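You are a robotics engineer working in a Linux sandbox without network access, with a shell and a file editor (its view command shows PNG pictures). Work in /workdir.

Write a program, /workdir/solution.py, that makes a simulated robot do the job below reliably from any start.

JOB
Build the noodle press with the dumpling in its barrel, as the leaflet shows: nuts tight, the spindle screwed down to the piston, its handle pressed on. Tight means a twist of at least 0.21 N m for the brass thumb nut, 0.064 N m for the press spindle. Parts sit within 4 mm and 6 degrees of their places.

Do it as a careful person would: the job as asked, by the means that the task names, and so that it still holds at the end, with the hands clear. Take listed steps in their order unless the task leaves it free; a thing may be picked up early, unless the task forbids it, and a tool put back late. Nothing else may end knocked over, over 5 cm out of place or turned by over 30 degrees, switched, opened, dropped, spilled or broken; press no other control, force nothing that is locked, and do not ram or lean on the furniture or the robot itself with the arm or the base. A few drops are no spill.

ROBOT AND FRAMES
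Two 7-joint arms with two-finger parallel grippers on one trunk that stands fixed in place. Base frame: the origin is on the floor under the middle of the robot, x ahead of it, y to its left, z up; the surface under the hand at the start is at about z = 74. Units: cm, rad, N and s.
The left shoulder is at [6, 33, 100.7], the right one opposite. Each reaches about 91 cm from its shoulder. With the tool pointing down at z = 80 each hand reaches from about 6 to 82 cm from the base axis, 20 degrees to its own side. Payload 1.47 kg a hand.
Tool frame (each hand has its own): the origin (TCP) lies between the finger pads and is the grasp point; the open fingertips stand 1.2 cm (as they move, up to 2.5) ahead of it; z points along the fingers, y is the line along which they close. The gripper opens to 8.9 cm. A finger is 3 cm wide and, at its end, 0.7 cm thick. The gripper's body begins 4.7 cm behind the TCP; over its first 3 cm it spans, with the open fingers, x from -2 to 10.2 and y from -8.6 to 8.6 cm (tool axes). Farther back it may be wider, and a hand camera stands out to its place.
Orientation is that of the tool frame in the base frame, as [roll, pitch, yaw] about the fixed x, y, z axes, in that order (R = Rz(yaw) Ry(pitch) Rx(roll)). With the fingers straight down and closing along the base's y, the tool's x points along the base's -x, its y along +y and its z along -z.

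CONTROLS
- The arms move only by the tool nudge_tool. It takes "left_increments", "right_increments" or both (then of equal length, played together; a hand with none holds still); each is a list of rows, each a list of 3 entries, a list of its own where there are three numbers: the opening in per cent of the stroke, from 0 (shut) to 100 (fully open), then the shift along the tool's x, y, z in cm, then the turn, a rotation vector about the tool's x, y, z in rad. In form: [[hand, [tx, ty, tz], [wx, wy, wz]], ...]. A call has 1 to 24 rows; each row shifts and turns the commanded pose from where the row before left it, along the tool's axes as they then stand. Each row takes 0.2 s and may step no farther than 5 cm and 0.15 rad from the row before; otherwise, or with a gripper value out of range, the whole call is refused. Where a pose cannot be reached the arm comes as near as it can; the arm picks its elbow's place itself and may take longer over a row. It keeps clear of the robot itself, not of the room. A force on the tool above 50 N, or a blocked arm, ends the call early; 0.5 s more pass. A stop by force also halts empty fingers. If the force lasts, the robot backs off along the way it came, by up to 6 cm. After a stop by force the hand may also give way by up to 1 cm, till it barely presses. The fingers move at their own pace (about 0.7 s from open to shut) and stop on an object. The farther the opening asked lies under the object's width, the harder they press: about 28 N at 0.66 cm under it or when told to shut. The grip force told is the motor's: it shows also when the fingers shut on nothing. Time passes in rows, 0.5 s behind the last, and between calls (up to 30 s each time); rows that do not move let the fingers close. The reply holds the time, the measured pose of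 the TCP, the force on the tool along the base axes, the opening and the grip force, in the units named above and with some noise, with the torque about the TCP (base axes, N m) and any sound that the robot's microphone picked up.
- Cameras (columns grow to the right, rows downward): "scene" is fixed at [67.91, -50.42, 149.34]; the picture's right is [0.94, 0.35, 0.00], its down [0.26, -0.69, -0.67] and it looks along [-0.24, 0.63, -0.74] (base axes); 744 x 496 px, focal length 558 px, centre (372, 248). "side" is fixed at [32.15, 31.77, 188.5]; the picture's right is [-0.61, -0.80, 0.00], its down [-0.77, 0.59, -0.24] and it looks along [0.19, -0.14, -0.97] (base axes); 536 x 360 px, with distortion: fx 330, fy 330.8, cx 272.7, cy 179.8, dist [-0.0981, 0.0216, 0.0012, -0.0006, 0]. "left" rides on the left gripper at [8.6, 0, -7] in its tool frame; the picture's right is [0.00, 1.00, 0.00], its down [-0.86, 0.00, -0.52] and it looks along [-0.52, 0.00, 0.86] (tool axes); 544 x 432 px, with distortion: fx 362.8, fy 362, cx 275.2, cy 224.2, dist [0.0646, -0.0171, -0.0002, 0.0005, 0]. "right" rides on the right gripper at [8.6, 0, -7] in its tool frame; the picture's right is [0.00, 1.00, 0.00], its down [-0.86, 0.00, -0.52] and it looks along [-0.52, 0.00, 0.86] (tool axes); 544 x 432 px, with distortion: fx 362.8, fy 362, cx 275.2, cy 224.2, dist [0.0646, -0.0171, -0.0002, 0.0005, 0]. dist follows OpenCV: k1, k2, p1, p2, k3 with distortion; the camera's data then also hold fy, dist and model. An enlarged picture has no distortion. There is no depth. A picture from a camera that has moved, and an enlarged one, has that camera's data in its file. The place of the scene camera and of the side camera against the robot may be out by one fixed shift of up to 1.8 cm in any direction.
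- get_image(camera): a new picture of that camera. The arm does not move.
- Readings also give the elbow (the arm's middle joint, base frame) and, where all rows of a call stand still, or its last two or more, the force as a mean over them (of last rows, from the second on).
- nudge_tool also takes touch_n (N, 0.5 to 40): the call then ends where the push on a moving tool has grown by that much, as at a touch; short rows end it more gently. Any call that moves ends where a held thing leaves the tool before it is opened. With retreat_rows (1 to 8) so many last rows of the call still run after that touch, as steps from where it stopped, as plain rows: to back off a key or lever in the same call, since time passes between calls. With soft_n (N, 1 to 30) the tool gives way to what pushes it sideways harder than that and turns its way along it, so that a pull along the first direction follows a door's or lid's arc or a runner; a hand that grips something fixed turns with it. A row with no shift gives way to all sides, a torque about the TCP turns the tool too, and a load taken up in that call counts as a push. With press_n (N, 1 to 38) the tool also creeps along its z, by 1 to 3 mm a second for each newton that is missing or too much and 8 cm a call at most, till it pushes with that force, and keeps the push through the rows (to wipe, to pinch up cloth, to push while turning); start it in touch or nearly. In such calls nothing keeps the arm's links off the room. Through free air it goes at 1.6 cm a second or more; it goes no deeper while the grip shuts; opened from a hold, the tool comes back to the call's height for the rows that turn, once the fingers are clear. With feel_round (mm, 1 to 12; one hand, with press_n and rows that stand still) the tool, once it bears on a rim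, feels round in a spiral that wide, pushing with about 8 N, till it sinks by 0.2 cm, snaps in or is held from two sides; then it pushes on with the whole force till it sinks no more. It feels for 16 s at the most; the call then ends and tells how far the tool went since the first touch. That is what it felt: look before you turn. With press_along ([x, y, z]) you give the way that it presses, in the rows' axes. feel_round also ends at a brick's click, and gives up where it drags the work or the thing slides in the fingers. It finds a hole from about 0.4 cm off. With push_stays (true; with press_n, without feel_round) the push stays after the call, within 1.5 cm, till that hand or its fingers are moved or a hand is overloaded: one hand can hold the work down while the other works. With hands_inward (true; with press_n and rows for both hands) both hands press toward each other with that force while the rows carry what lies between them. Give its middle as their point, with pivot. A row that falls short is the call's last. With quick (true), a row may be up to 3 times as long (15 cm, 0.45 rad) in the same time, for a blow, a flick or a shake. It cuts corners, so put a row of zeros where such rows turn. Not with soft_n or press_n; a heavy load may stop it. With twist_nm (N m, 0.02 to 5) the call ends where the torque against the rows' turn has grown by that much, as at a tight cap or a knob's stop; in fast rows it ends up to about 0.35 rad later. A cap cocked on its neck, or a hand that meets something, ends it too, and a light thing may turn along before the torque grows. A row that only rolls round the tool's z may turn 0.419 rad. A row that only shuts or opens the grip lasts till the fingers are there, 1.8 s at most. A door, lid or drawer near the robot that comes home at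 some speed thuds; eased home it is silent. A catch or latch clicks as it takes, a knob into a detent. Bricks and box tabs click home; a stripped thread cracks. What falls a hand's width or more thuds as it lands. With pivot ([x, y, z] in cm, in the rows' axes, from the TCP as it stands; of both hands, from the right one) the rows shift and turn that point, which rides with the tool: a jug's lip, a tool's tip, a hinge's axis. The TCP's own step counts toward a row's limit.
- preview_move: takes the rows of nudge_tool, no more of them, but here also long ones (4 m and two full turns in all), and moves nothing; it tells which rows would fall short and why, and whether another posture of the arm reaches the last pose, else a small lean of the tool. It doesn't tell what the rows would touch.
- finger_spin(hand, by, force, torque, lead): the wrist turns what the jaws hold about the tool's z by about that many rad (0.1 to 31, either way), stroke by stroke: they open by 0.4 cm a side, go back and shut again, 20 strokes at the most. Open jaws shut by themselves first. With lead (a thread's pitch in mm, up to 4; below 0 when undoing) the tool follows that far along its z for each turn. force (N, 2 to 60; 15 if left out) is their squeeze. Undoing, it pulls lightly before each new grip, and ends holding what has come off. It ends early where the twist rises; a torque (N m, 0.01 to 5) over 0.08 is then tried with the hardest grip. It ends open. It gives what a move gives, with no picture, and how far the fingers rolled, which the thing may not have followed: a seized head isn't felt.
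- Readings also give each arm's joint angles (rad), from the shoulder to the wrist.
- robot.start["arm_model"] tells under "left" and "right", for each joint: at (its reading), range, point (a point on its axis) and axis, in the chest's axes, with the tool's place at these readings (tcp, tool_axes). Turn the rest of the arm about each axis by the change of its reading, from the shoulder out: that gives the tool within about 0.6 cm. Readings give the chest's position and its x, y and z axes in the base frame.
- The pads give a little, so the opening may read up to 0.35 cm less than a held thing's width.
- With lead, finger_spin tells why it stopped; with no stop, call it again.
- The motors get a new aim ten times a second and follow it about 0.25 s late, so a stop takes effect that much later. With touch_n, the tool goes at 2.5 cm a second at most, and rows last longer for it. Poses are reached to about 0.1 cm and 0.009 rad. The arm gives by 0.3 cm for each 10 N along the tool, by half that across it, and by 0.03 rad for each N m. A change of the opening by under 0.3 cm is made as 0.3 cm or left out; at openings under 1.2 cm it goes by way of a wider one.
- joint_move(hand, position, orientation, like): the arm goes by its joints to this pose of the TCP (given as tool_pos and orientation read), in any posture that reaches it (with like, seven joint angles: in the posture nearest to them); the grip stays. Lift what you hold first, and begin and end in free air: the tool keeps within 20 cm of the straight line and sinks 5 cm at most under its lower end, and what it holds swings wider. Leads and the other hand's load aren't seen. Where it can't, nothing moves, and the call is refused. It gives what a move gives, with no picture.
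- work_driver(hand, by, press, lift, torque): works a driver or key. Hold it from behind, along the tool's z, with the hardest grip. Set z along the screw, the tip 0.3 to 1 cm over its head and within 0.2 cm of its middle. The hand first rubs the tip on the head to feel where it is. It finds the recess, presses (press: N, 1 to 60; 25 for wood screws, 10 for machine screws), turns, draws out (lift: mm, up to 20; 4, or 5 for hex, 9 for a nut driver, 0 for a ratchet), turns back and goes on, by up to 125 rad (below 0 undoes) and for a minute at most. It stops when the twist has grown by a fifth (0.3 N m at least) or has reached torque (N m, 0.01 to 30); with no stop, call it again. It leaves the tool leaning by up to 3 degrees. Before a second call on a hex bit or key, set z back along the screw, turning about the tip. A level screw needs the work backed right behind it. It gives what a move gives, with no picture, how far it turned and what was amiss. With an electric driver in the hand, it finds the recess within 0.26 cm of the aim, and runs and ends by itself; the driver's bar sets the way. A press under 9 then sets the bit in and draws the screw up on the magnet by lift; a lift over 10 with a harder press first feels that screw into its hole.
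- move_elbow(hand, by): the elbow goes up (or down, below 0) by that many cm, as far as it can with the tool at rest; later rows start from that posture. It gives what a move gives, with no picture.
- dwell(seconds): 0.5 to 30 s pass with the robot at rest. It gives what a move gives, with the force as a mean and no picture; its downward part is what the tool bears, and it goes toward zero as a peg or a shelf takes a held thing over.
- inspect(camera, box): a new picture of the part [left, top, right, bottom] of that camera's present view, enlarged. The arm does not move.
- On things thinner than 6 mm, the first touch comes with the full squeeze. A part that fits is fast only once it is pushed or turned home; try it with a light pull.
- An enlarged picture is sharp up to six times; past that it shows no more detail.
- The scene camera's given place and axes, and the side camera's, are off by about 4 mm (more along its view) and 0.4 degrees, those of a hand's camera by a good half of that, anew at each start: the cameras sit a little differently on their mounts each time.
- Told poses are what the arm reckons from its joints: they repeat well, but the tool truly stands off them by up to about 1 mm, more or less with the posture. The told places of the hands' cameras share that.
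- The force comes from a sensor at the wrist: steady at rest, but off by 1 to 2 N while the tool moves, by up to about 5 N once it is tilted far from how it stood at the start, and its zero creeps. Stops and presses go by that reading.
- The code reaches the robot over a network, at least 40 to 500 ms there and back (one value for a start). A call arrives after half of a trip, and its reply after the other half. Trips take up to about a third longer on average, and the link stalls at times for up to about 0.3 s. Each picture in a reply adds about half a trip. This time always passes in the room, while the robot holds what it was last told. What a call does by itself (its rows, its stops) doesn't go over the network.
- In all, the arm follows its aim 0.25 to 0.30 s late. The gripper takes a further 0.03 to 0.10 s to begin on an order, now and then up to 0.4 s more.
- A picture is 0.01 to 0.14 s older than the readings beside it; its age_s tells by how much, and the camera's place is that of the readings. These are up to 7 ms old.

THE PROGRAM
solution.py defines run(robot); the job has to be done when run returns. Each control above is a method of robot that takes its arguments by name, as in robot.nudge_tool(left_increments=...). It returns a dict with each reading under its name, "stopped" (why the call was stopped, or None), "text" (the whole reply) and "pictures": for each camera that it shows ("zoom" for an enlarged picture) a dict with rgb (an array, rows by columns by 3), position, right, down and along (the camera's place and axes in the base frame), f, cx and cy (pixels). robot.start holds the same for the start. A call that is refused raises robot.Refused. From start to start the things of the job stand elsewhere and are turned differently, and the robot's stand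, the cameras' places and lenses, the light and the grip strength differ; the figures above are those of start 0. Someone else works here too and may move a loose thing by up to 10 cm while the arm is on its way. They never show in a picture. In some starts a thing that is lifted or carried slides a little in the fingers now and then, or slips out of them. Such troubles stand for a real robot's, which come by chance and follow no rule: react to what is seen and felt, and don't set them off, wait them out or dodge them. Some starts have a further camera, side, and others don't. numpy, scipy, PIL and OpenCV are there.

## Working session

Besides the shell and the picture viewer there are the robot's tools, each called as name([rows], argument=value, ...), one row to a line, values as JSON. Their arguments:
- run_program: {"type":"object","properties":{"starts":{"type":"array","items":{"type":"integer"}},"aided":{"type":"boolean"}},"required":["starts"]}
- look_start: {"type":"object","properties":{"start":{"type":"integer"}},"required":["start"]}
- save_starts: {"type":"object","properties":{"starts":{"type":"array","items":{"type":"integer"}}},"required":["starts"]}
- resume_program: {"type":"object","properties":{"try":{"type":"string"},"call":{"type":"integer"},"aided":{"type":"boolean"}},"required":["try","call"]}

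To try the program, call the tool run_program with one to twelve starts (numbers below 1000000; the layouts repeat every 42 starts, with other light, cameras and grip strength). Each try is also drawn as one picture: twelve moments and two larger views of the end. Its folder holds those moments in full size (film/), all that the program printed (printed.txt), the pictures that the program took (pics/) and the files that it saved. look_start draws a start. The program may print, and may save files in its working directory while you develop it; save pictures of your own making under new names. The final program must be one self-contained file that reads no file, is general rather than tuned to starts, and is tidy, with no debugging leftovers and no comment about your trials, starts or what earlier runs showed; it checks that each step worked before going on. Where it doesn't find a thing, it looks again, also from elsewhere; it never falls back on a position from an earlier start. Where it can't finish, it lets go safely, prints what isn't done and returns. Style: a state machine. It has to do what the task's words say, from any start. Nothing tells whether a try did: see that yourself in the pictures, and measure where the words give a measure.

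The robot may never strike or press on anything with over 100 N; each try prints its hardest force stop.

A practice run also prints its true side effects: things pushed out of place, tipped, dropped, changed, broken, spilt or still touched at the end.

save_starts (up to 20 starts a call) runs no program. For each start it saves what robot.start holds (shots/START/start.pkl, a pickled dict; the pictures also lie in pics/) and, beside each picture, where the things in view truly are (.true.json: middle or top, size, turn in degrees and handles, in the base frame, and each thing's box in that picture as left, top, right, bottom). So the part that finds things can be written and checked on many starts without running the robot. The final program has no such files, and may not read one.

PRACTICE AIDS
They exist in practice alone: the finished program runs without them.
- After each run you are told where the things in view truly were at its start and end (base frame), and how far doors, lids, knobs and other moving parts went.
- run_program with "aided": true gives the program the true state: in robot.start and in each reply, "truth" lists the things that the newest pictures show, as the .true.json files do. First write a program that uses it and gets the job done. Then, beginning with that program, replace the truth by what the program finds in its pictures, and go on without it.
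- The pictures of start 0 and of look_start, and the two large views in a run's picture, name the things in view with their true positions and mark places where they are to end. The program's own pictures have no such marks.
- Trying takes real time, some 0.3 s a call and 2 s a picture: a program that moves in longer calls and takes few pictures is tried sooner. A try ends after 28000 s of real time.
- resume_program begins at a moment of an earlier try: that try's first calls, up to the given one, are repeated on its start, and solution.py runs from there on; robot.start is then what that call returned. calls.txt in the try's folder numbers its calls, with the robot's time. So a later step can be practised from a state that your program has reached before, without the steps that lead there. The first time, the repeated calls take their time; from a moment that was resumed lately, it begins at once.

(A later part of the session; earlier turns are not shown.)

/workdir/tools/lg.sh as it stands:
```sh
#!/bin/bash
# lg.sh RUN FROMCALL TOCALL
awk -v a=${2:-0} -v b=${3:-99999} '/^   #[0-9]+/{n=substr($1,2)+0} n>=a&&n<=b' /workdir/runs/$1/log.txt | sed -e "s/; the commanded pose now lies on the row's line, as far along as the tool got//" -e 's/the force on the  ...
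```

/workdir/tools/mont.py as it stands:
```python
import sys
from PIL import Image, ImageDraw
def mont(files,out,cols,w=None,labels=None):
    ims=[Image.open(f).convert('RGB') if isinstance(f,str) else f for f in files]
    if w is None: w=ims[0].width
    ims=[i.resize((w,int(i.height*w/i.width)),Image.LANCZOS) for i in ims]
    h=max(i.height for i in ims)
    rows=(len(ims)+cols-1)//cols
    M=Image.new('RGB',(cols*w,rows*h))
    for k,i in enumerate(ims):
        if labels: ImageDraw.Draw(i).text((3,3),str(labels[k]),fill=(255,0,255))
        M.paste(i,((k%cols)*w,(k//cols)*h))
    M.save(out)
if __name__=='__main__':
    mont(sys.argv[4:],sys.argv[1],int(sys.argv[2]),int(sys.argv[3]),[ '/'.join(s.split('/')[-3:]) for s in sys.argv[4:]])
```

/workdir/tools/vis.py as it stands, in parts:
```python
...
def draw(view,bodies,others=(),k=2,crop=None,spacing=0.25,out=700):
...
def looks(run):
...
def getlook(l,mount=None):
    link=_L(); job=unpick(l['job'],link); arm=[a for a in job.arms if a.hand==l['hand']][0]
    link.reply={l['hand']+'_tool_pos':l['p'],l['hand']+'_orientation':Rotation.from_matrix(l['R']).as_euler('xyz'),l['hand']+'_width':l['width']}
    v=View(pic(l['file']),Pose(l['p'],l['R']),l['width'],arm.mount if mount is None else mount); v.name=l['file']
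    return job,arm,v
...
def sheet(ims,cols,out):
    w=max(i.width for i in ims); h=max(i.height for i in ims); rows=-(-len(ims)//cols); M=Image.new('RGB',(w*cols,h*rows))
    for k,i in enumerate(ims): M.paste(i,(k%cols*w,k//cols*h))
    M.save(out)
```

```bash
cd /workdir && bash tools/lg.sh 051_start7 280 325 | cut -c1-230; echo; bash tools/lg.sh 051_start4 72 112 | cut -c1-230
```

```text
 TRUE press piston [51.0, 20.1, 92.8] -45.0 2 [90.1, 95.5]
 track piston d[0.01 -0.03 0.] r[0.01 -0.33 -0.] -> [51.22 20.04 90.63] yaw 44.7 like 0.60
 track foot+ d[0.04 0.03 -0.] r[0. 0. 0.22] -> [51.24 19.93 74.] yaw -0.0 like 0.74
 fit barrel d[0. 0. -0.] r[0. 0. -0.] -> [51.3 20.02 83.6] top [51.3 20.02 89.78] yaw -0.0 like 0.84
SEAT piston call 280 t 567 
 #281 [569.2] L nudge 2 {touch_n: 7} p[51.1 20.06 96.01] f[0.3 -0.1 -2.5] t[0.01 0.02 0.] w1.57 g27.9 q[0.54 2.09 0.28] 
 #282 [573.0] L nudge 16 {touch_n: 5} p[51.17 20.06 94.39] f[0.4 -0.1 -2.5] t[0.02 0.04 0.] w1.57 g28.2 q[0.54 2.12 0.29] 
 #283 [574.2] L nudge 3 {touch_n: 10} p[51.18 20.06 93.31] f[0. -0.1 -2.6] t[0.02 -0.01 0.] w1.57 g28.2 q[0.54 2.14 0.3] 
 #284 [575.8] L nudge 14 {touch_n: 3} p[51.22 20.06 93.14] f[0. -0.1 -2.3] t[0.01 -0.02 0.] w1.57 g27.9 q[0.54 2.14 0.3] stopped in row 5 : TOUCH
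 #285 [576.9] L nudge 12 {touch_n: 3} p[51.23 20.06 93.15] f[-0.2 -0.1 -2.1] t[0.02 -0.05 0.] w1.57 g27.5 q[0.54 2.14 0.3] stopped in row 3 : TOUCH
 gap 0.50
RELEASE piston call 285 t 577 
 #286 [578.9] L nudge 6 p[50.98 20. 97.68] f[0.4 -0.6 -1.1] t[0.09 0.03 0.] w3.47 g0.0 q[0.53 2.06 0.27] 
CHECK piston call 286 t 579 
 TRUE press piston [51.3, 20.1, 89.6] -45.0 0 [87.0, 92.2]
 #288 [581.6] L nudge 10 p[53.45 16.91 108.31] f[0.4 -0.6 -0.2] t[0.08 0.04 0.] w3.47 g0.1 q[0.55 1.61 -0.62] 
 TRUE press piston [51.3, 20.1, 89.6] -45.0 0 [87.0, 92.2]
 track foot+ d[0.01 0. -0.] r[0. 0. 0.02] -> [51.25 19.93 74.] yaw -0.0 like 0.72
 fit piston d[-0.03 0.01 -0.06] r[0.09 0.04 -0.] -> [51.28 20.03 86.94] top [51.29 20.02 92.09] yaw -0.0 like 0.66
CHOOSE sleeve call 289 t 582 
REACH sleeve call 289 t 582 left lean 0 facing 315->345 
 #290 [583.9] L nudge 1 p[53.44 16.93 108.31] f[0.4 -0.4 -0.1] t[0.06 0.04 0.] w3.47 g0.0 q[0.55 1.61 -0.62] 
 #291 [586.1] L nudge 8 p[52.57 1.62 91.9] f[0.6 0.2 0.] t[-0.04 0.05 0.] w3.47 g0.0 q[0.58 1.73 -0.04] 
 TRUE brass sleeve [52.7, 1.5, 79.1] -90.0 0 [74.4, 83.9]
 track sleeve d[0.04 -0.32 0.] r[0. 0. 0.] -> [52.71 1.42 74.4] yaw 0.0 like 0.82
 #293 [587.5] L nudge 3 p[52.71 1.39 88.9] f[0.5 -0.5 -0.4] t[0.08 0.06 0.] w3.47 g0.0 q[0.56 1.75 -0.01] 
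 TRUE brass sleeve [52.7, 1.5, 79.1] -90.0 0 [74.4, 83.9]
 track sleeve d[0.04 0. 0.] r[0. 0. 0.] -> [52.75 1.42 74.4] yaw 0.0 like 0.83
GRASP sleeve call 294 t 588 
 #295 [590.9] L nudge 13 {touch_n: 7} p[52.76 1.45 82.86] f[0.3 -0.2 0.1] t[0.03 0.02 0.] w3.47 g0.1 q[0.55 1.81 0.04] 
 #296 [592.0] L nudge 1 p[52.77 1.44 82.89] f[0.4 -0.4 0.3] t[0.03 0.02 0.] w1.57 g28.1 q[0.55 1.81 0.04] 
 #297 [593.6] L nudge 5 p[52.75 1.47 86.39] f[0.1 -0.3 -1.1] t[0.04 0. 0.] w1.51 g27.5 q[0.57 1.79 0.02] 
ALIGN sleeve call 297 t 594 
 #298 [596.5] L nudge 11 p[58.52 19.99 107.38] f[0.2 -0.6 -1.1] t[0.08 0.01 -0.01] w1.51 g28.2 q[0.44 1.46 0.05] 
 TRUE brass sleeve [58.4, 20.0, 100.4] -48.0 1 [95.7, 105.2]
 track sleeve d[0. 0. 0.] r[0. 0. 0.] -> [58.5 19.94 98.89] yaw 30.1 like 0.00
 track foot+ d[-0.05 -0. -0.] r[0. 0. -0.07] -> [51.2 19.93 74.] yaw -0.1 like 0.69
 fit leg d[0. -0.01 0.] r[0. 0. -0.] -> [58.41 19.91 75.5] top [58.41 19.91 95.4] yaw -0.1 like 0.42
 #300 [599.8] L nudge 9 {touch_n: 7} p[58.43 19.93 104.76] f[0.7 0.4 -1.1] t[0.04 0.04 0.] w1.51 g28.1 q[0.43 1.55 0.05] 
 TRUE brass sleeve [58.3, 20.0, 97.8] -48.0 1 [93.1, 102.6]
 track sleeve d[-0.05 -0.06 0.01] r[-0.24 -0.54 0.] -> [58.36 19.82 96.28] yaw 30.1 like 0.28
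 track foot+ d[0.02 -0.04 -0.] r[0. 0. -0.14] -> [51.23 19.89 74.] yaw -0.2 like 0.72
 fit leg d[-0. -0.02 -0.] r[0. 0. -0.01] -> [58.43 19.83 75.5] top [58.43 19.83 95.4] yaw -0.3 like 0.43
SEAT sleeve call 301 t 600 
 #302 [601.6] L nudge 2 {touch_n: 7} p[58.56 19.86 104.37] f[0.4 -0.3 -1.2] t[0.04 0.03 -0.01] w1.51 g27.5 q[0.43 1.54 0.05] 
 #303 [605.2] L nudge 15 {touch_n: 5} p[58.55 19.89 102.83] f[-0.1 -0.3 -1.2] t[0.04 -0.03 -0.01] w1.51 g28.0 q[0.43 1.58 0.05] 
 #304 [609.3] L nudge 20 {touch_n: 10} p[58.56 19.9 95.66] f[0.1 0. 0.] t[0.04 0. -0.01] w1.51 g27.5 q[0.41 1.75 0.06] stopped in row 18 : TOUCH
 #305 [610.6] L nudge 5 {touch_n: 10} p[58.54 19.91 95.65] f[-0.2 0.3 0.] t[0. 0.01 0.] w1.51 g27.8 q[0.41 1.76 0.06] stopped in row 3 : TOUCH
 #306 [611.8] L nudge 5 {touch_n: 10} p[58.53 19.92 95.64] f[0.5 -0.3 -1.1] t[-0.07 -0.08 -0.01] w1.51 g27.9 q[0.41 1.76 0.06] stopped in row 3 : TOUCH
 #307 [613.7] L nudge 24 {touch_n: 8} p[58.53 19.94 95.64] f[0.7 -0.1 -0.2] t[-0.03 -0.04 0.] w1.51 g27.9 q[0.41 1.75 0.06] stopped in row 7 : TOUCH
 #308 [615.6] L nudge 24 {touch_n: 8} p[58.53 19.91 95.64] f[0.6 -0.1 0.1] t[0.03 -0.02 0.] w1.51 g27.8 q[0.41 1.75 0.06] stopped in row 7 : TOUCH
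TROUBLE it does not come to rest in its place
RECOVER sleeve call 308 t 616 
 #309 [619.2] L nudge 15 p[58.43 19.83 107.35] f[0.3 -0.1 -1.3] t[0.01 0.02 -0.01] w1.51 g28.0 q[0.41 1.45 0.04] 
ALIGN sleeve call 309 t 619 
 #310 [620.5] L nudge 3 p[58.5 19.94 107.39] f[0. -0.3 -1.1] t[0.04 -0.02 -0.01] w1.51 g27.7 q[0.41 1.44 0.05] 
 TRUE brass sleeve [58.4, 20.0, 100.5] -50.0 0 [95.7, 105.2]
 track sleeve d[0. 0. 0.] r[0. 0. 0.] -> [58.36 19.92 98.91] yaw 29.9 like 0.00
 track foot+ d[0. 0.02 0.] r[0. 0. 0.28] -> [51.23 19.91 74.] yaw 0.0 like 0.68
 fit leg d[-0. -0.01 -0.] r[0. 0. -0.] -> [58.43 19.87 75.5] top [58.43 19.87 95.4] yaw 0.0 like 0.38
 #312 [623.6] L nudge 9 {touch_n: 7} p[58.59 19.91 104.74] f[0.2 -0.6 -0.8] t[0.08 0.02 -0.01] w1.51 g28.7 q[0.4 1.52 0.05] 
 TRUE brass sleeve [58.5, 20.0, 97.9] -50.0 0 [93.1, 102.6]
 track sleeve d[0.14 -0.02 0.] r[-0.17 -0.53 -0.] -> [58.59 19.87 96.26] yaw 29.9 like 0.28
SEAT sleeve call 313 t 624 
 #314 [624.8] L nudge 2 {touch_n: 7} p[58.47 19.93 104.41] f[0.4 0.1 -1.1] t[-0.04 0.02 0.] w1.51 g28.6 q[0.4 1.53 0.05] 
 #315 [628.6] L nudge 16 {touch_n: 5} p[58.49 19.93 102.84] f[0.4 -0.3 -1.3] t[0.04 0.03 0.] w1.51 g27.5 q[0.4 1.57 0.05] 
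 #316 [632.8] L nudge 20 {touch_n: 10} p[58.62 19.9 95.62] f[-0.7 0.1 0.4] t[0. 0.02 -0.01] w1.51 g27.9 q[0.39 1.74 0.07] stopped in row 18 : TOUCH
 #317 [634.0] L nudge 5 {touch_n: 10} p[58.56 19.88 95.61] f[0.9 0.1 -0.1] t[-0.03 -0.07 0.] w1.51 g28.3 q[0.38 1.75 0.07] stopped in row 3 : TOUCH
 #318 [635.2] L nudge 5 {touch_n: 10} p[58.6 19.91 95.61] f[0.4 0.3 0.5] t[-0.04 0.01 -0.01] w1.51 g28.2 q[0.38 1.75 0.06] stopped in row 3 : TOUCH
 #319 [637.2] L nudge 24 {touch_n: 8} p[58.6 19.92 95.61] f[0.7 -0.2 0.3] t[-0.03 -0.06 -0.01] w1.51 g28.0 q[0.38 1.75 0.06] stopped in row 7 : TOUCH
 #320 [639.2] L nudge 24 {touch_n: 8} p[58.61 19.92 95.61] f[-0.3 0.1 0.3] t[0. -0.02 -0.01] w1.51 g27.7 q[0.38 1.75 0.06] stopped in row 7 : TOUCH
TROUBLE it does not come to rest in its place
RECOVER sleeve call 320 t 639 
 #321 [642.8] L nudge 15 p[58.6 19.86 107.32] f[0.4 0.1 -1.2] t[-0.02 0.03 0.] w1.51 g27.9 q[0.38 1.43 0.05] 
PUT_DOWN sleeve call 321 t 643 
 #322 [644.6] L nudge 10 p[55.04 8.68 99.81] f[0.3 0.4 -0.2] t[-0.04 0.03 -0.01] w0.0 g22.6 q[0.47 1.62 -0.02] heard: thud, thud | stopped in row 5 : the held thing left the tool
TROUBLE the left hand fell short: stopped in row 5 : the held thing left the tool
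RECOVER sleeve call 322 t 645 
SEARCH sleeve call 322 t 645 
 #323 [646.0] L nudge 1 p[55.04 8.67 99.8] f[0.5 0. -0.3] t[0. 0.06 0.] w8.87 g0.1 q[0.47 1.62 -0.02] 
 #324 [649.2] L nudge 13 p[60.67 14.13 105.19] f[0. 0.3 0.3] t[-0.06 -0.02 -0.01] w8.87 g0.1 q[0.27 1.46 1.24] 
 TRUE brass sleeve [56.7, 5.1, 75.7] 1.0 84 [74.4, 77.0]

 #72 [178.4] L joint p[43.95 58.96 110.01] f[0.2 -0.3 0.5] t[0.07 0.02 0.02] w5.49 g0.0 q[0.04 1.73 0.] 
 #73 [182.6] L nudge 17 p[61.95 6.47 102.27] f[0.3 -0.4 0.2] t[0.07 0.04 0.01] w5.49 g0.1 q[0.52 1.14 -0.46] 
 TRUE press leg [62.2, 6.5, 84.4] -90.0 0 [74.5, 94.4]
 track leg d[0.01 0.06 0.] r[0. 0. 0.] -> [62.13 6.55 74.5] yaw 0.0 like 0.58
 #75 [184.6] L nudge 3 p[62.15 6.59 99.41] f[0.2 -0.5 0.7] t[0.08 0.01 0.01] w5.49 g0.0 q[0.52 1.24 -0.47] 
 TRUE press leg [62.2, 6.5, 84.4] -90.0 0 [74.5, 94.4]
 track leg d[-0. 0.03 0.] r[0. 0. 0.] -> [62.13 6.59 74.5] yaw 0.0 like 0.63
GRASP leg call 76 t 185 
 #77 [189.7] L nudge 19 {touch_n: 7} p[62.16 6.59 90.8] f[0.2 -0.2 0.7] t[0.05 0.02 0.01] w5.49 g0.1 q[0.49 1.42 -0.43] 
 #78 [191.1] L nudge 1 p[62.15 6.55 90.82] f[0.2 -0.3 0.5] t[0.06 0.02 0.01] w0.81 g28.8 q[0.49 1.43 -0.43] 
 #79 [192.9] L nudge 5 p[62.16 6.54 94.23] f[0.1 -0.2 -0.9] t[0.04 -0.01 0.] w0.81 g27.4 q[0.5 1.36 -0.45] 
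ALIGN leg call 79 t 193 
 #80 [196.6] L nudge 14 p[57.22 21.04 97.06] f[0. 0. -1.] t[0.01 -0.01 0.01] w0.81 g28.3 q[0.25 1.8 0.79] 
 TRUE press leg [57.4, 21.1, 87.4] 1.0 0 [77.5, 97.4]
 track leg d[0. 0. 0.] r[0. 0. 0.] -> [57.2 21.06 80.74] yaw 90.1 like 0.00
 track foot+ d[0.01 -0.02 -0.] r[0. 0. 0.1] -> [51.12 25.09 74.] yaw -0.0 like 0.82
 #82 [201.9] L nudge 17 {touch_n: 7} p[58.5 25.18 95.03] f[0.2 0.1 0.4] t[0.11 -0.11 0.01] w0.75 g27.6 q[0.21 1.82 0.71] stopped in row 17 : TOUCH
TROUBLE the left hand fell short: stopped in row 17 : TOUCH
RECOVER leg call 82 t 202 
 #83 [203.3] L nudge 3 p[58.38 25.14 97.] f[0. -0.2 -1.] t[0.06 -0.03 0.01] w0.75 g27.6 q[0.21 1.79 0.7] 
GAUGE leg call 83 t 203 
 #84 [204.7] L nudge 3 p[58.39 28.12 96.74] f[0.3 -0.2 -1.] t[0.06 0. 0.02] w0.75 g28.0 q[0.18 1.8 0.64] 
 #85 [209.6] L nudge 24 {touch_n: 5} p[58.45 28.1 94.86] f[0.1 -0.2 0.8] t[0.06 -0.03 0.01] w0.75 g27.5 q[0.18 1.83 0.64] stopped in row 20 : TOUCH
 #86 [210.8] L nudge 2 p[58.35 28.05 100.06] f[0. -0.4 -1.4] t[0.09 -0.04 0.02] w0.75 g27.6 q[0.18 1.73 0.64] 
ALIGN leg call 86 t 211 
 #87 [212.4] L nudge 4 p[57.19 20.97 100.08] f[0. -0.2 -1.] t[0.05 -0.03 0.02] w0.75 g28.4 q[0.24 1.74 0.78] 
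 TRUE press leg [56.4, 20.5, 90.6] 14.0 7 [80.5, 100.6]
 track leg d[-1.36 -0.62 -0.01] r[-0.7 1.69 -0.01] -> [55.93 20.37 80.61] yaw 89.8 like 0.32
 jump leg [-1.36 -0.62 -0.01] in ALIGN (call 88)
 track foot+ d[0.03 0.01 -0.] r[0. 0. 0.03] -> [51.15 25.09 74.] yaw 0.0 like 0.73
 #89 [218.0] L nudge 19 {touch_n: 7} p[59.1 25.54 97.62] f[0.1 -0.2 -1.] t[0.05 -0.01 0.02] w0.75 g28.3 q[0.19 1.78 0.71] 
 TRUE press leg [58.6, 25.2, 88.0] 14.0 6 [78.0, 98.1]
 track leg d[0.04 0.03 0.] r[0.33 -0.3 0.01] -> [58.33 25.24 78.12] yaw 90.3 like 0.27
 track foot+ d[-0.11 0.01 -0.] r[0. 0. -0.74] -> [51.05 25.11 74.] yaw -0.7 like 0.76
SEAT leg call 90 t 218 
 #91 [220.2] L nudge 2 {touch_n: 7} p[59. 25.38 97.24] f[-0.1 0.1 -1.] t[0. -0.04 0.01] w0.75 g28.0 q[0.2 1.79 0.69] 
 #92 [223.1] L nudge 16 {touch_n: 5} p[59.08 25.37 96.69] f[0.1 0. 0.8] t[0.06 -0.06 0.01] w0.75 g28.2 q[0.2 1.8 0.69] stopped in row 10 : TOUCH
 #93 [224.5] L nudge 2 {touch_n: 7} p[59.09 25.35 97.21] f[0. 0.1 -1.] t[0.01 -0.03 0.01] w0.75 g27.9 q[0.19 1.78 0.7] 
 #94 [227.5] L nudge 16 {touch_n: 5} p[59.16 25.34 96.68] f[0.2 0. 0.8] t[0.07 -0.03 0.01] w0.75 g27.6 q[0.19 1.79 0.7] stopped in row 11 : TOUCH
 #95 [228.9] L nudge 2 {touch_n: 7} p[58.75 25.37 97.2] f[0.1 -0.1 -1.] t[0.05 0. 0.02] w0.75 g27.3 q[0.19 1.8 0.69] 
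 #96 [231.9] L nudge 16 {touch_n: 5} p[58.82 25.39 96.7] f[0.1 0. 0.8] t[0.06 -0.04 0.01] w0.75 g28.2 q[0.19 1.81 0.69] stopped in row 11 : TOUCH
 #97 [233.4] L nudge 2 {touch_n: 7} p[58.96 25.43 97.21] f[-0.2 -0.1 -0.9] t[0.03 -0.06 0.01] w0.75 g27.8 q[0.19 1.79 0.69] 
 #98 [236.3] L nudge 16 {touch_n: 5} p[59.08 25.42 96.69] f[0.1 0.2 0.7] t[0.03 -0.05 0.01] w0.75 g27.7 q[0.19 1.8 0.69] stopped in row 11 : TOUCH
 #99 [237.7] L nudge 2 {touch_n: 7} p[58.81 25.22 97.21] f[0.3 -0.2 -1.] t[0.05 0.02 0.01] w0.75 g27.6 q[0.19 1.8 0.7] 
 #100 [240.7] L nudge 16 {touch_n: 5} p[58.88 25.25 96.68] f[0.1 0. 1.2] t[0.07 -0.04 0.01] w0.75 g28.1 q[0.19 1.8 0.7] stopped in row 11 : TOUCH
 #101 [242.2] L nudge 2 {touch_n: 7} p[58.85 25.48 97.18] f[-0.2 -0.1 -0.9] t[0.04 -0.06 0.] w0.75 g27.9 q[0.19 1.8 0.69] 
 #102 [245.1] L nudge 15 {touch_n: 5} p[58.92 25.49 96.67] f[0.1 -0.1 0.8] t[0.11 -0.05 0.] w0.75 g28.1 q[0.19 1.8 0.69] stopped in row 10 : TOUCH
 #103 [246.6] L nudge 2 {touch_n: 7} p[58.99 25.2 97.24] f[0. -0.2 -1.1] t[0.06 -0.02 0.01] w0.75 g28.0 q[0.19 1.8 0.7] 
 #104 [249.4] L nudge 16 {touch_n: 5} p[59.1 25.22 96.67] f[0.1 0.4 0.8] t[0.02 -0.05 0.01] w0.75 g27.8 q[0.19 1.8 0.7] stopped in row 10 : TOUCH
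 #105 [250.8] L nudge 2 {touch_n: 7} p[58.83 25.44 97.22] f[-0.2 -0.1 -1.1] t[0.05 -0.05 0.01] w0.75 g27.6 q[0.18 1.8 0.76] 
 #106 [253.7] L nudge 16 {touch_n: 5} p[58.92 25.47 96.64] f[0.1 0.1 0.7] t[0.05 -0.03 0.01] w0.75 g27.8 q[0.18 1.8 0.76] stopped in row 10 : TOUCH
 #107 [255.2] L nudge 2 {touch_n: 7} p[58.96 25.29 97.21] f[0. 0.3 -0.8] t[-0.01 -0.03 0.] w0.75 g27.6 q[0.19 1.8 0.63] 
 #108 [258.3] L nudge 16 {touch_n: 5} p[59.03 25.31 96.65] f[0. 0.1 1.1] t[0.05 -0.03 0.] w0.75 g27.7 q[0.19 1.8 0.63] stopped in row 12 : TOUCH
TROUBLE it does not go in
RECOVER leg call 108 t 258 
 #109 [260.0] L nudge 5 p[58.92 25.28 100.19] f[-0.2 0.1 -0.7] t[0.02 -0.05 0.] w0.75 g28.0 q[0.19 1.73 0.63] 
GAUGE leg call 109 t 260 
 #110 [261.6] L nudge 4 p[58.3 27.96 96.76] f[-0.1 0. -1.1] t[0.02 -0.04 0.01] w0.75 g27.3 q[0.16 1.81 0.62] 
 #111 [266.1] L nudge 24 {touch_n: 5} p[58.36 27.98 95.09] f[0.2 -0.5 0.6] t[0.02 -0.06 0.02] w0.75 g27.4 q[0.16 1.84 0.62] stopped in row 18 : TOUCH
 #112 [267.4] L nudge 2 p[58.32 28.04 100.27] f[0.1 0. -0.9] t[0.02 -0.03 0.] w0.75 g27.7 q[0.16 1.74 0.62] 
ALIGN leg call 112 t 267 
```

```bash
cd /workdir && for s in 3 6 8 9; do echo "== $s"; cat runs/051_start$s/printed.txt | cut -c1-200; done; ls runs/051_start1 runs/051_start1/film
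```

```text
== 3
DROP dish call 38 from [57. 28. 82.] press [61. 25.] -> [([53.1, 36.3, 75.8], 9)]
  (call 38, ALIGN)
dish: dropped
   found [53.  36.1 75.8] tilt 8 (call 50)
DROP dumpling call 205 from [57. 21. 98.] press [61. 25.] -> [([44.5, 5.5, 76.7], 49)]
  (call 205, ALIGN)
dumpling: dropped
   found [44.4  5.4 76.6] tilt 84 (call 280)
DROP yoke call 409 from [ 62.  35. 100.] press [61. 25.] -> [([64.6, 39.1, 76.5], 11)]
  (call 409, ALIGN)
yoke: dropped
   found [62.7 39.  76.6] tilt 10 (call 421)
  long seat yoke (call 454)
  (call 458, CHECK)
yoke: it is not in its place
  (call 488, SEARCH)
yoke: it is nowhere to be seen
  (call 520, SEARCH)
yoke: it is nowhere to be seen
  (call 553, SEARCH)
yoke: it is nowhere to be seen
GAVE UP yoke
Not done: yoke, nut, nut, nut, spindle, handle
clock 1356.0 calls 554 left to do 6
== 6
DROP dish call 39 from [50. 14. 82.] press [54. 10.] -> [([48.4, 22.4, 76.1], 6)]
  (call 39, ALIGN)
dish: dropped
   found [48.3 22.4 76.2] tilt 6 (call 51)
DROP cup call 164 from [ 52.  20. 101.] press [54. 10.] -> [([53.4, 23.5, 76.3], 14)]
  (call 164, ALIGN)
cup: dropped
   found [53.3 23.4 75.8] tilt 170 (call 176)
  (call 183, GRASP)
cup: the fingers met something on their way in
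   found [53.3 23.4 75.7] tilt 170 (call 196)
  (call 203, REACH)
cup: it is not where it was
   found [53.3 23.4 75.8] tilt 170 (call 221)
  (call 228, GRASP)
cup: the fingers met something on their way in
   found [53.3 23.5 75.9] tilt 168 (call 241)
  (call 248, GRASP)
cup: the fingers met something on their way in
GAVE UP cup
Not done: cup, barrel, dumpling, piston, sleeve, sleeve, sleeve, yoke, nut, nut, nut, spindle, handle
clock 581.4 calls 250 left to do 13
== 8
  (call 182, GRASP)
dumpling: the left hand fell short: stopped in row 4 (left hand): the held thing left the tool; the commanded pose is now the measured one
   found [ 43.9 -28.   76.1] tilt 0 (call 198)
DROP dumpling call 209 from [53.  6. 98.] press [56. 15.] -> [([48.8, -5.5, 76.1], 180)]
  (call 209, ALIGN)
dumpling: dropped
   found [48.7 -5.5 76.1] tilt 0 (call 223)
DROP piston call 254 from [ 50. -16.  80.] press [56. 15.] -> [([49.3, -18.3, 77.0], 0)]
  (call 254, ALIGN)
piston: dropped
   found [ 49.3 -18.3  77. ] tilt 0 (call 268)
  long seat sleeve (call 353)
DROP nut call 389 from [64. 15. 99.] press [56. 15.] -> [([59.4, 11.1, 84.7], 0), ([42.2, -10.9, 75.1], 0)]
  (call 389, ALIGN)
nut: dropped
  (call 393, CHECK)
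nut: it is not in its place
   found [77.9 -4.6 74.7] tilt 0 (call 487)
  (call 487, CHOOSE)
nut: no hand can bring the nut to the press
   found [76.8  2.3 75.3] tilt 90 (call 583)
  (call 583, CHOOSE)
nut: no hand can stand the nut up again
   found [79.  -3.7 75.3] tilt 90 (call 671)
  (call 671, CHOOSE)
nut: no hand can stand the nut up again
GAVE UP nut
DROP nut call 703 from [49.  5. 99.] press [56. 15.] -> [([59.4, 11.1, 84.7], 0), ([63.4, 15.0, 95.7], 0)]
  (call 703, ALIGN)
nut: dropped
   found [47.  -2.2 74.8] tilt 0 (call 716)
  (call 736, SEAT)
nut: it does not come to rest in its place
  (call 744, SEAT)
nut: it does not come to rest in its place
  (call 765, SEAT)
nut: it does not come to rest in its place
GAVE UP nut
Not done: nut, spindle, handle
clock 1954.1 calls 772 left to do 3
== 9
DROP dish call 38 from [43. 20. 82.] press [46. 20.] -> [([38.0, 26.9, 76.5], 26)]
  (call 38, ALIGN)
dish: dropped
   found [70.2  4.9 74.8] tilt 0 (call 111)
  (call 111, CHOOSE)
dish: no hand can bring the dish to the press
   found [71.   4.3 74.8] tilt 0 (call 166)
  (call 166, CHOOSE)
dish: no hand can bring the dish to the press
   found [38.1 27.  76.5] tilt 26 (call 220)
DROP plate call 315 from [38. 47. 91.] press [46. 20.] -> [([39.2, 52.3, 74.8], 0)]
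  (call 315, ALIGN)
plate: dropped
   found [37.5 52.3 74.8] tilt 0 (call 327)
  long seat cup (call 367)
DROP piston call 421 from [ 43.  17. 100.] press [46. 20.] -> [([45.2, 3.1, 77.0], 0)]
  (call 421, ALIGN)
piston: dropped
   found [66.4 33.1 75.9] tilt 107 (call 505)
  (call 505, CHOOSE)
piston: no hand can stand the piston up again
   found [69.1 14.9 75.8] tilt 107 (call 575)
  (call 575, CHOOSE)
piston: no hand can stand the piston up again
   found [69.3 37.2 77.7] tilt 92 (call 662)
  (call 662, CHOOSE)
piston: no hand can stand the piston up again
   found [69.2 36.9 77.2] tilt 94 (call 736)
  (call 736, CHOOSE)
piston: no hand can stand the piston up again
GAVE UP piston
Not done: piston, sleeve, sleeve, sleeve, yoke, nut, nut, nut, spindle, handle
clock 2047.9 calls 738 left to do 10
runs/051_start1:
calls.txt
film
film.png
log.txt
pics
printed.txt
solution.py
state.pkl

runs/051_start1/film:
00_0s.png
01_55s.png
02_109s.png
03_174s.png
04_284s.png
05_385s.png
06_600s.png
07_758s.png
08_935s.png
09_1063s.png
10_1245s.png
11_1448s.png
```

```bash
cd /workdir && cat > /tmp/pin.py <<'E'
from vis import *
L=looks('051_start1')
ims=[]
for n,l in L.items():
    if l['state']=='SEARCH' and 455<n<470:
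        job,arm,v=getlook(l)
        H=[h for h in job.scene.holders]
        ims.append(draw(v,H,k=1.5))
sheet(ims[:4],2,'/tmp/o.png')
E
PYTHONPATH=tools python3 /tmp/pin.py
```

```text
Traceback (most recent call last):
  File "/tmp/pin.py", line 1, in <module>
    from vis import *
  File "/workdir/tools/vis.py", line 2, in <module>
    import numpy as np,cv2
ModuleNotFoundError: No module named 'cv2'
```

View /tmp/o.png

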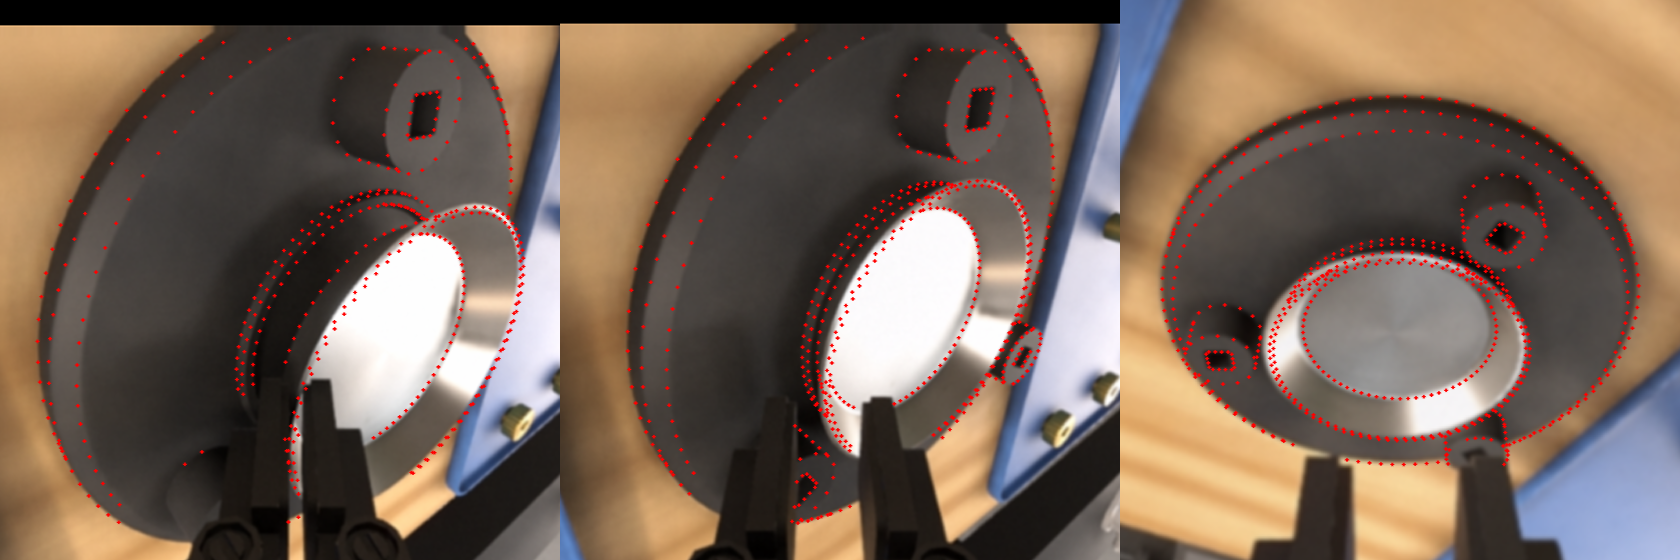

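```bash
cd /workdir && echo $PYTHONPATH && PYTHONPATH=tools:$PYTHONPATH python3 /tmp/pin.py
```

```text
(no output)
```

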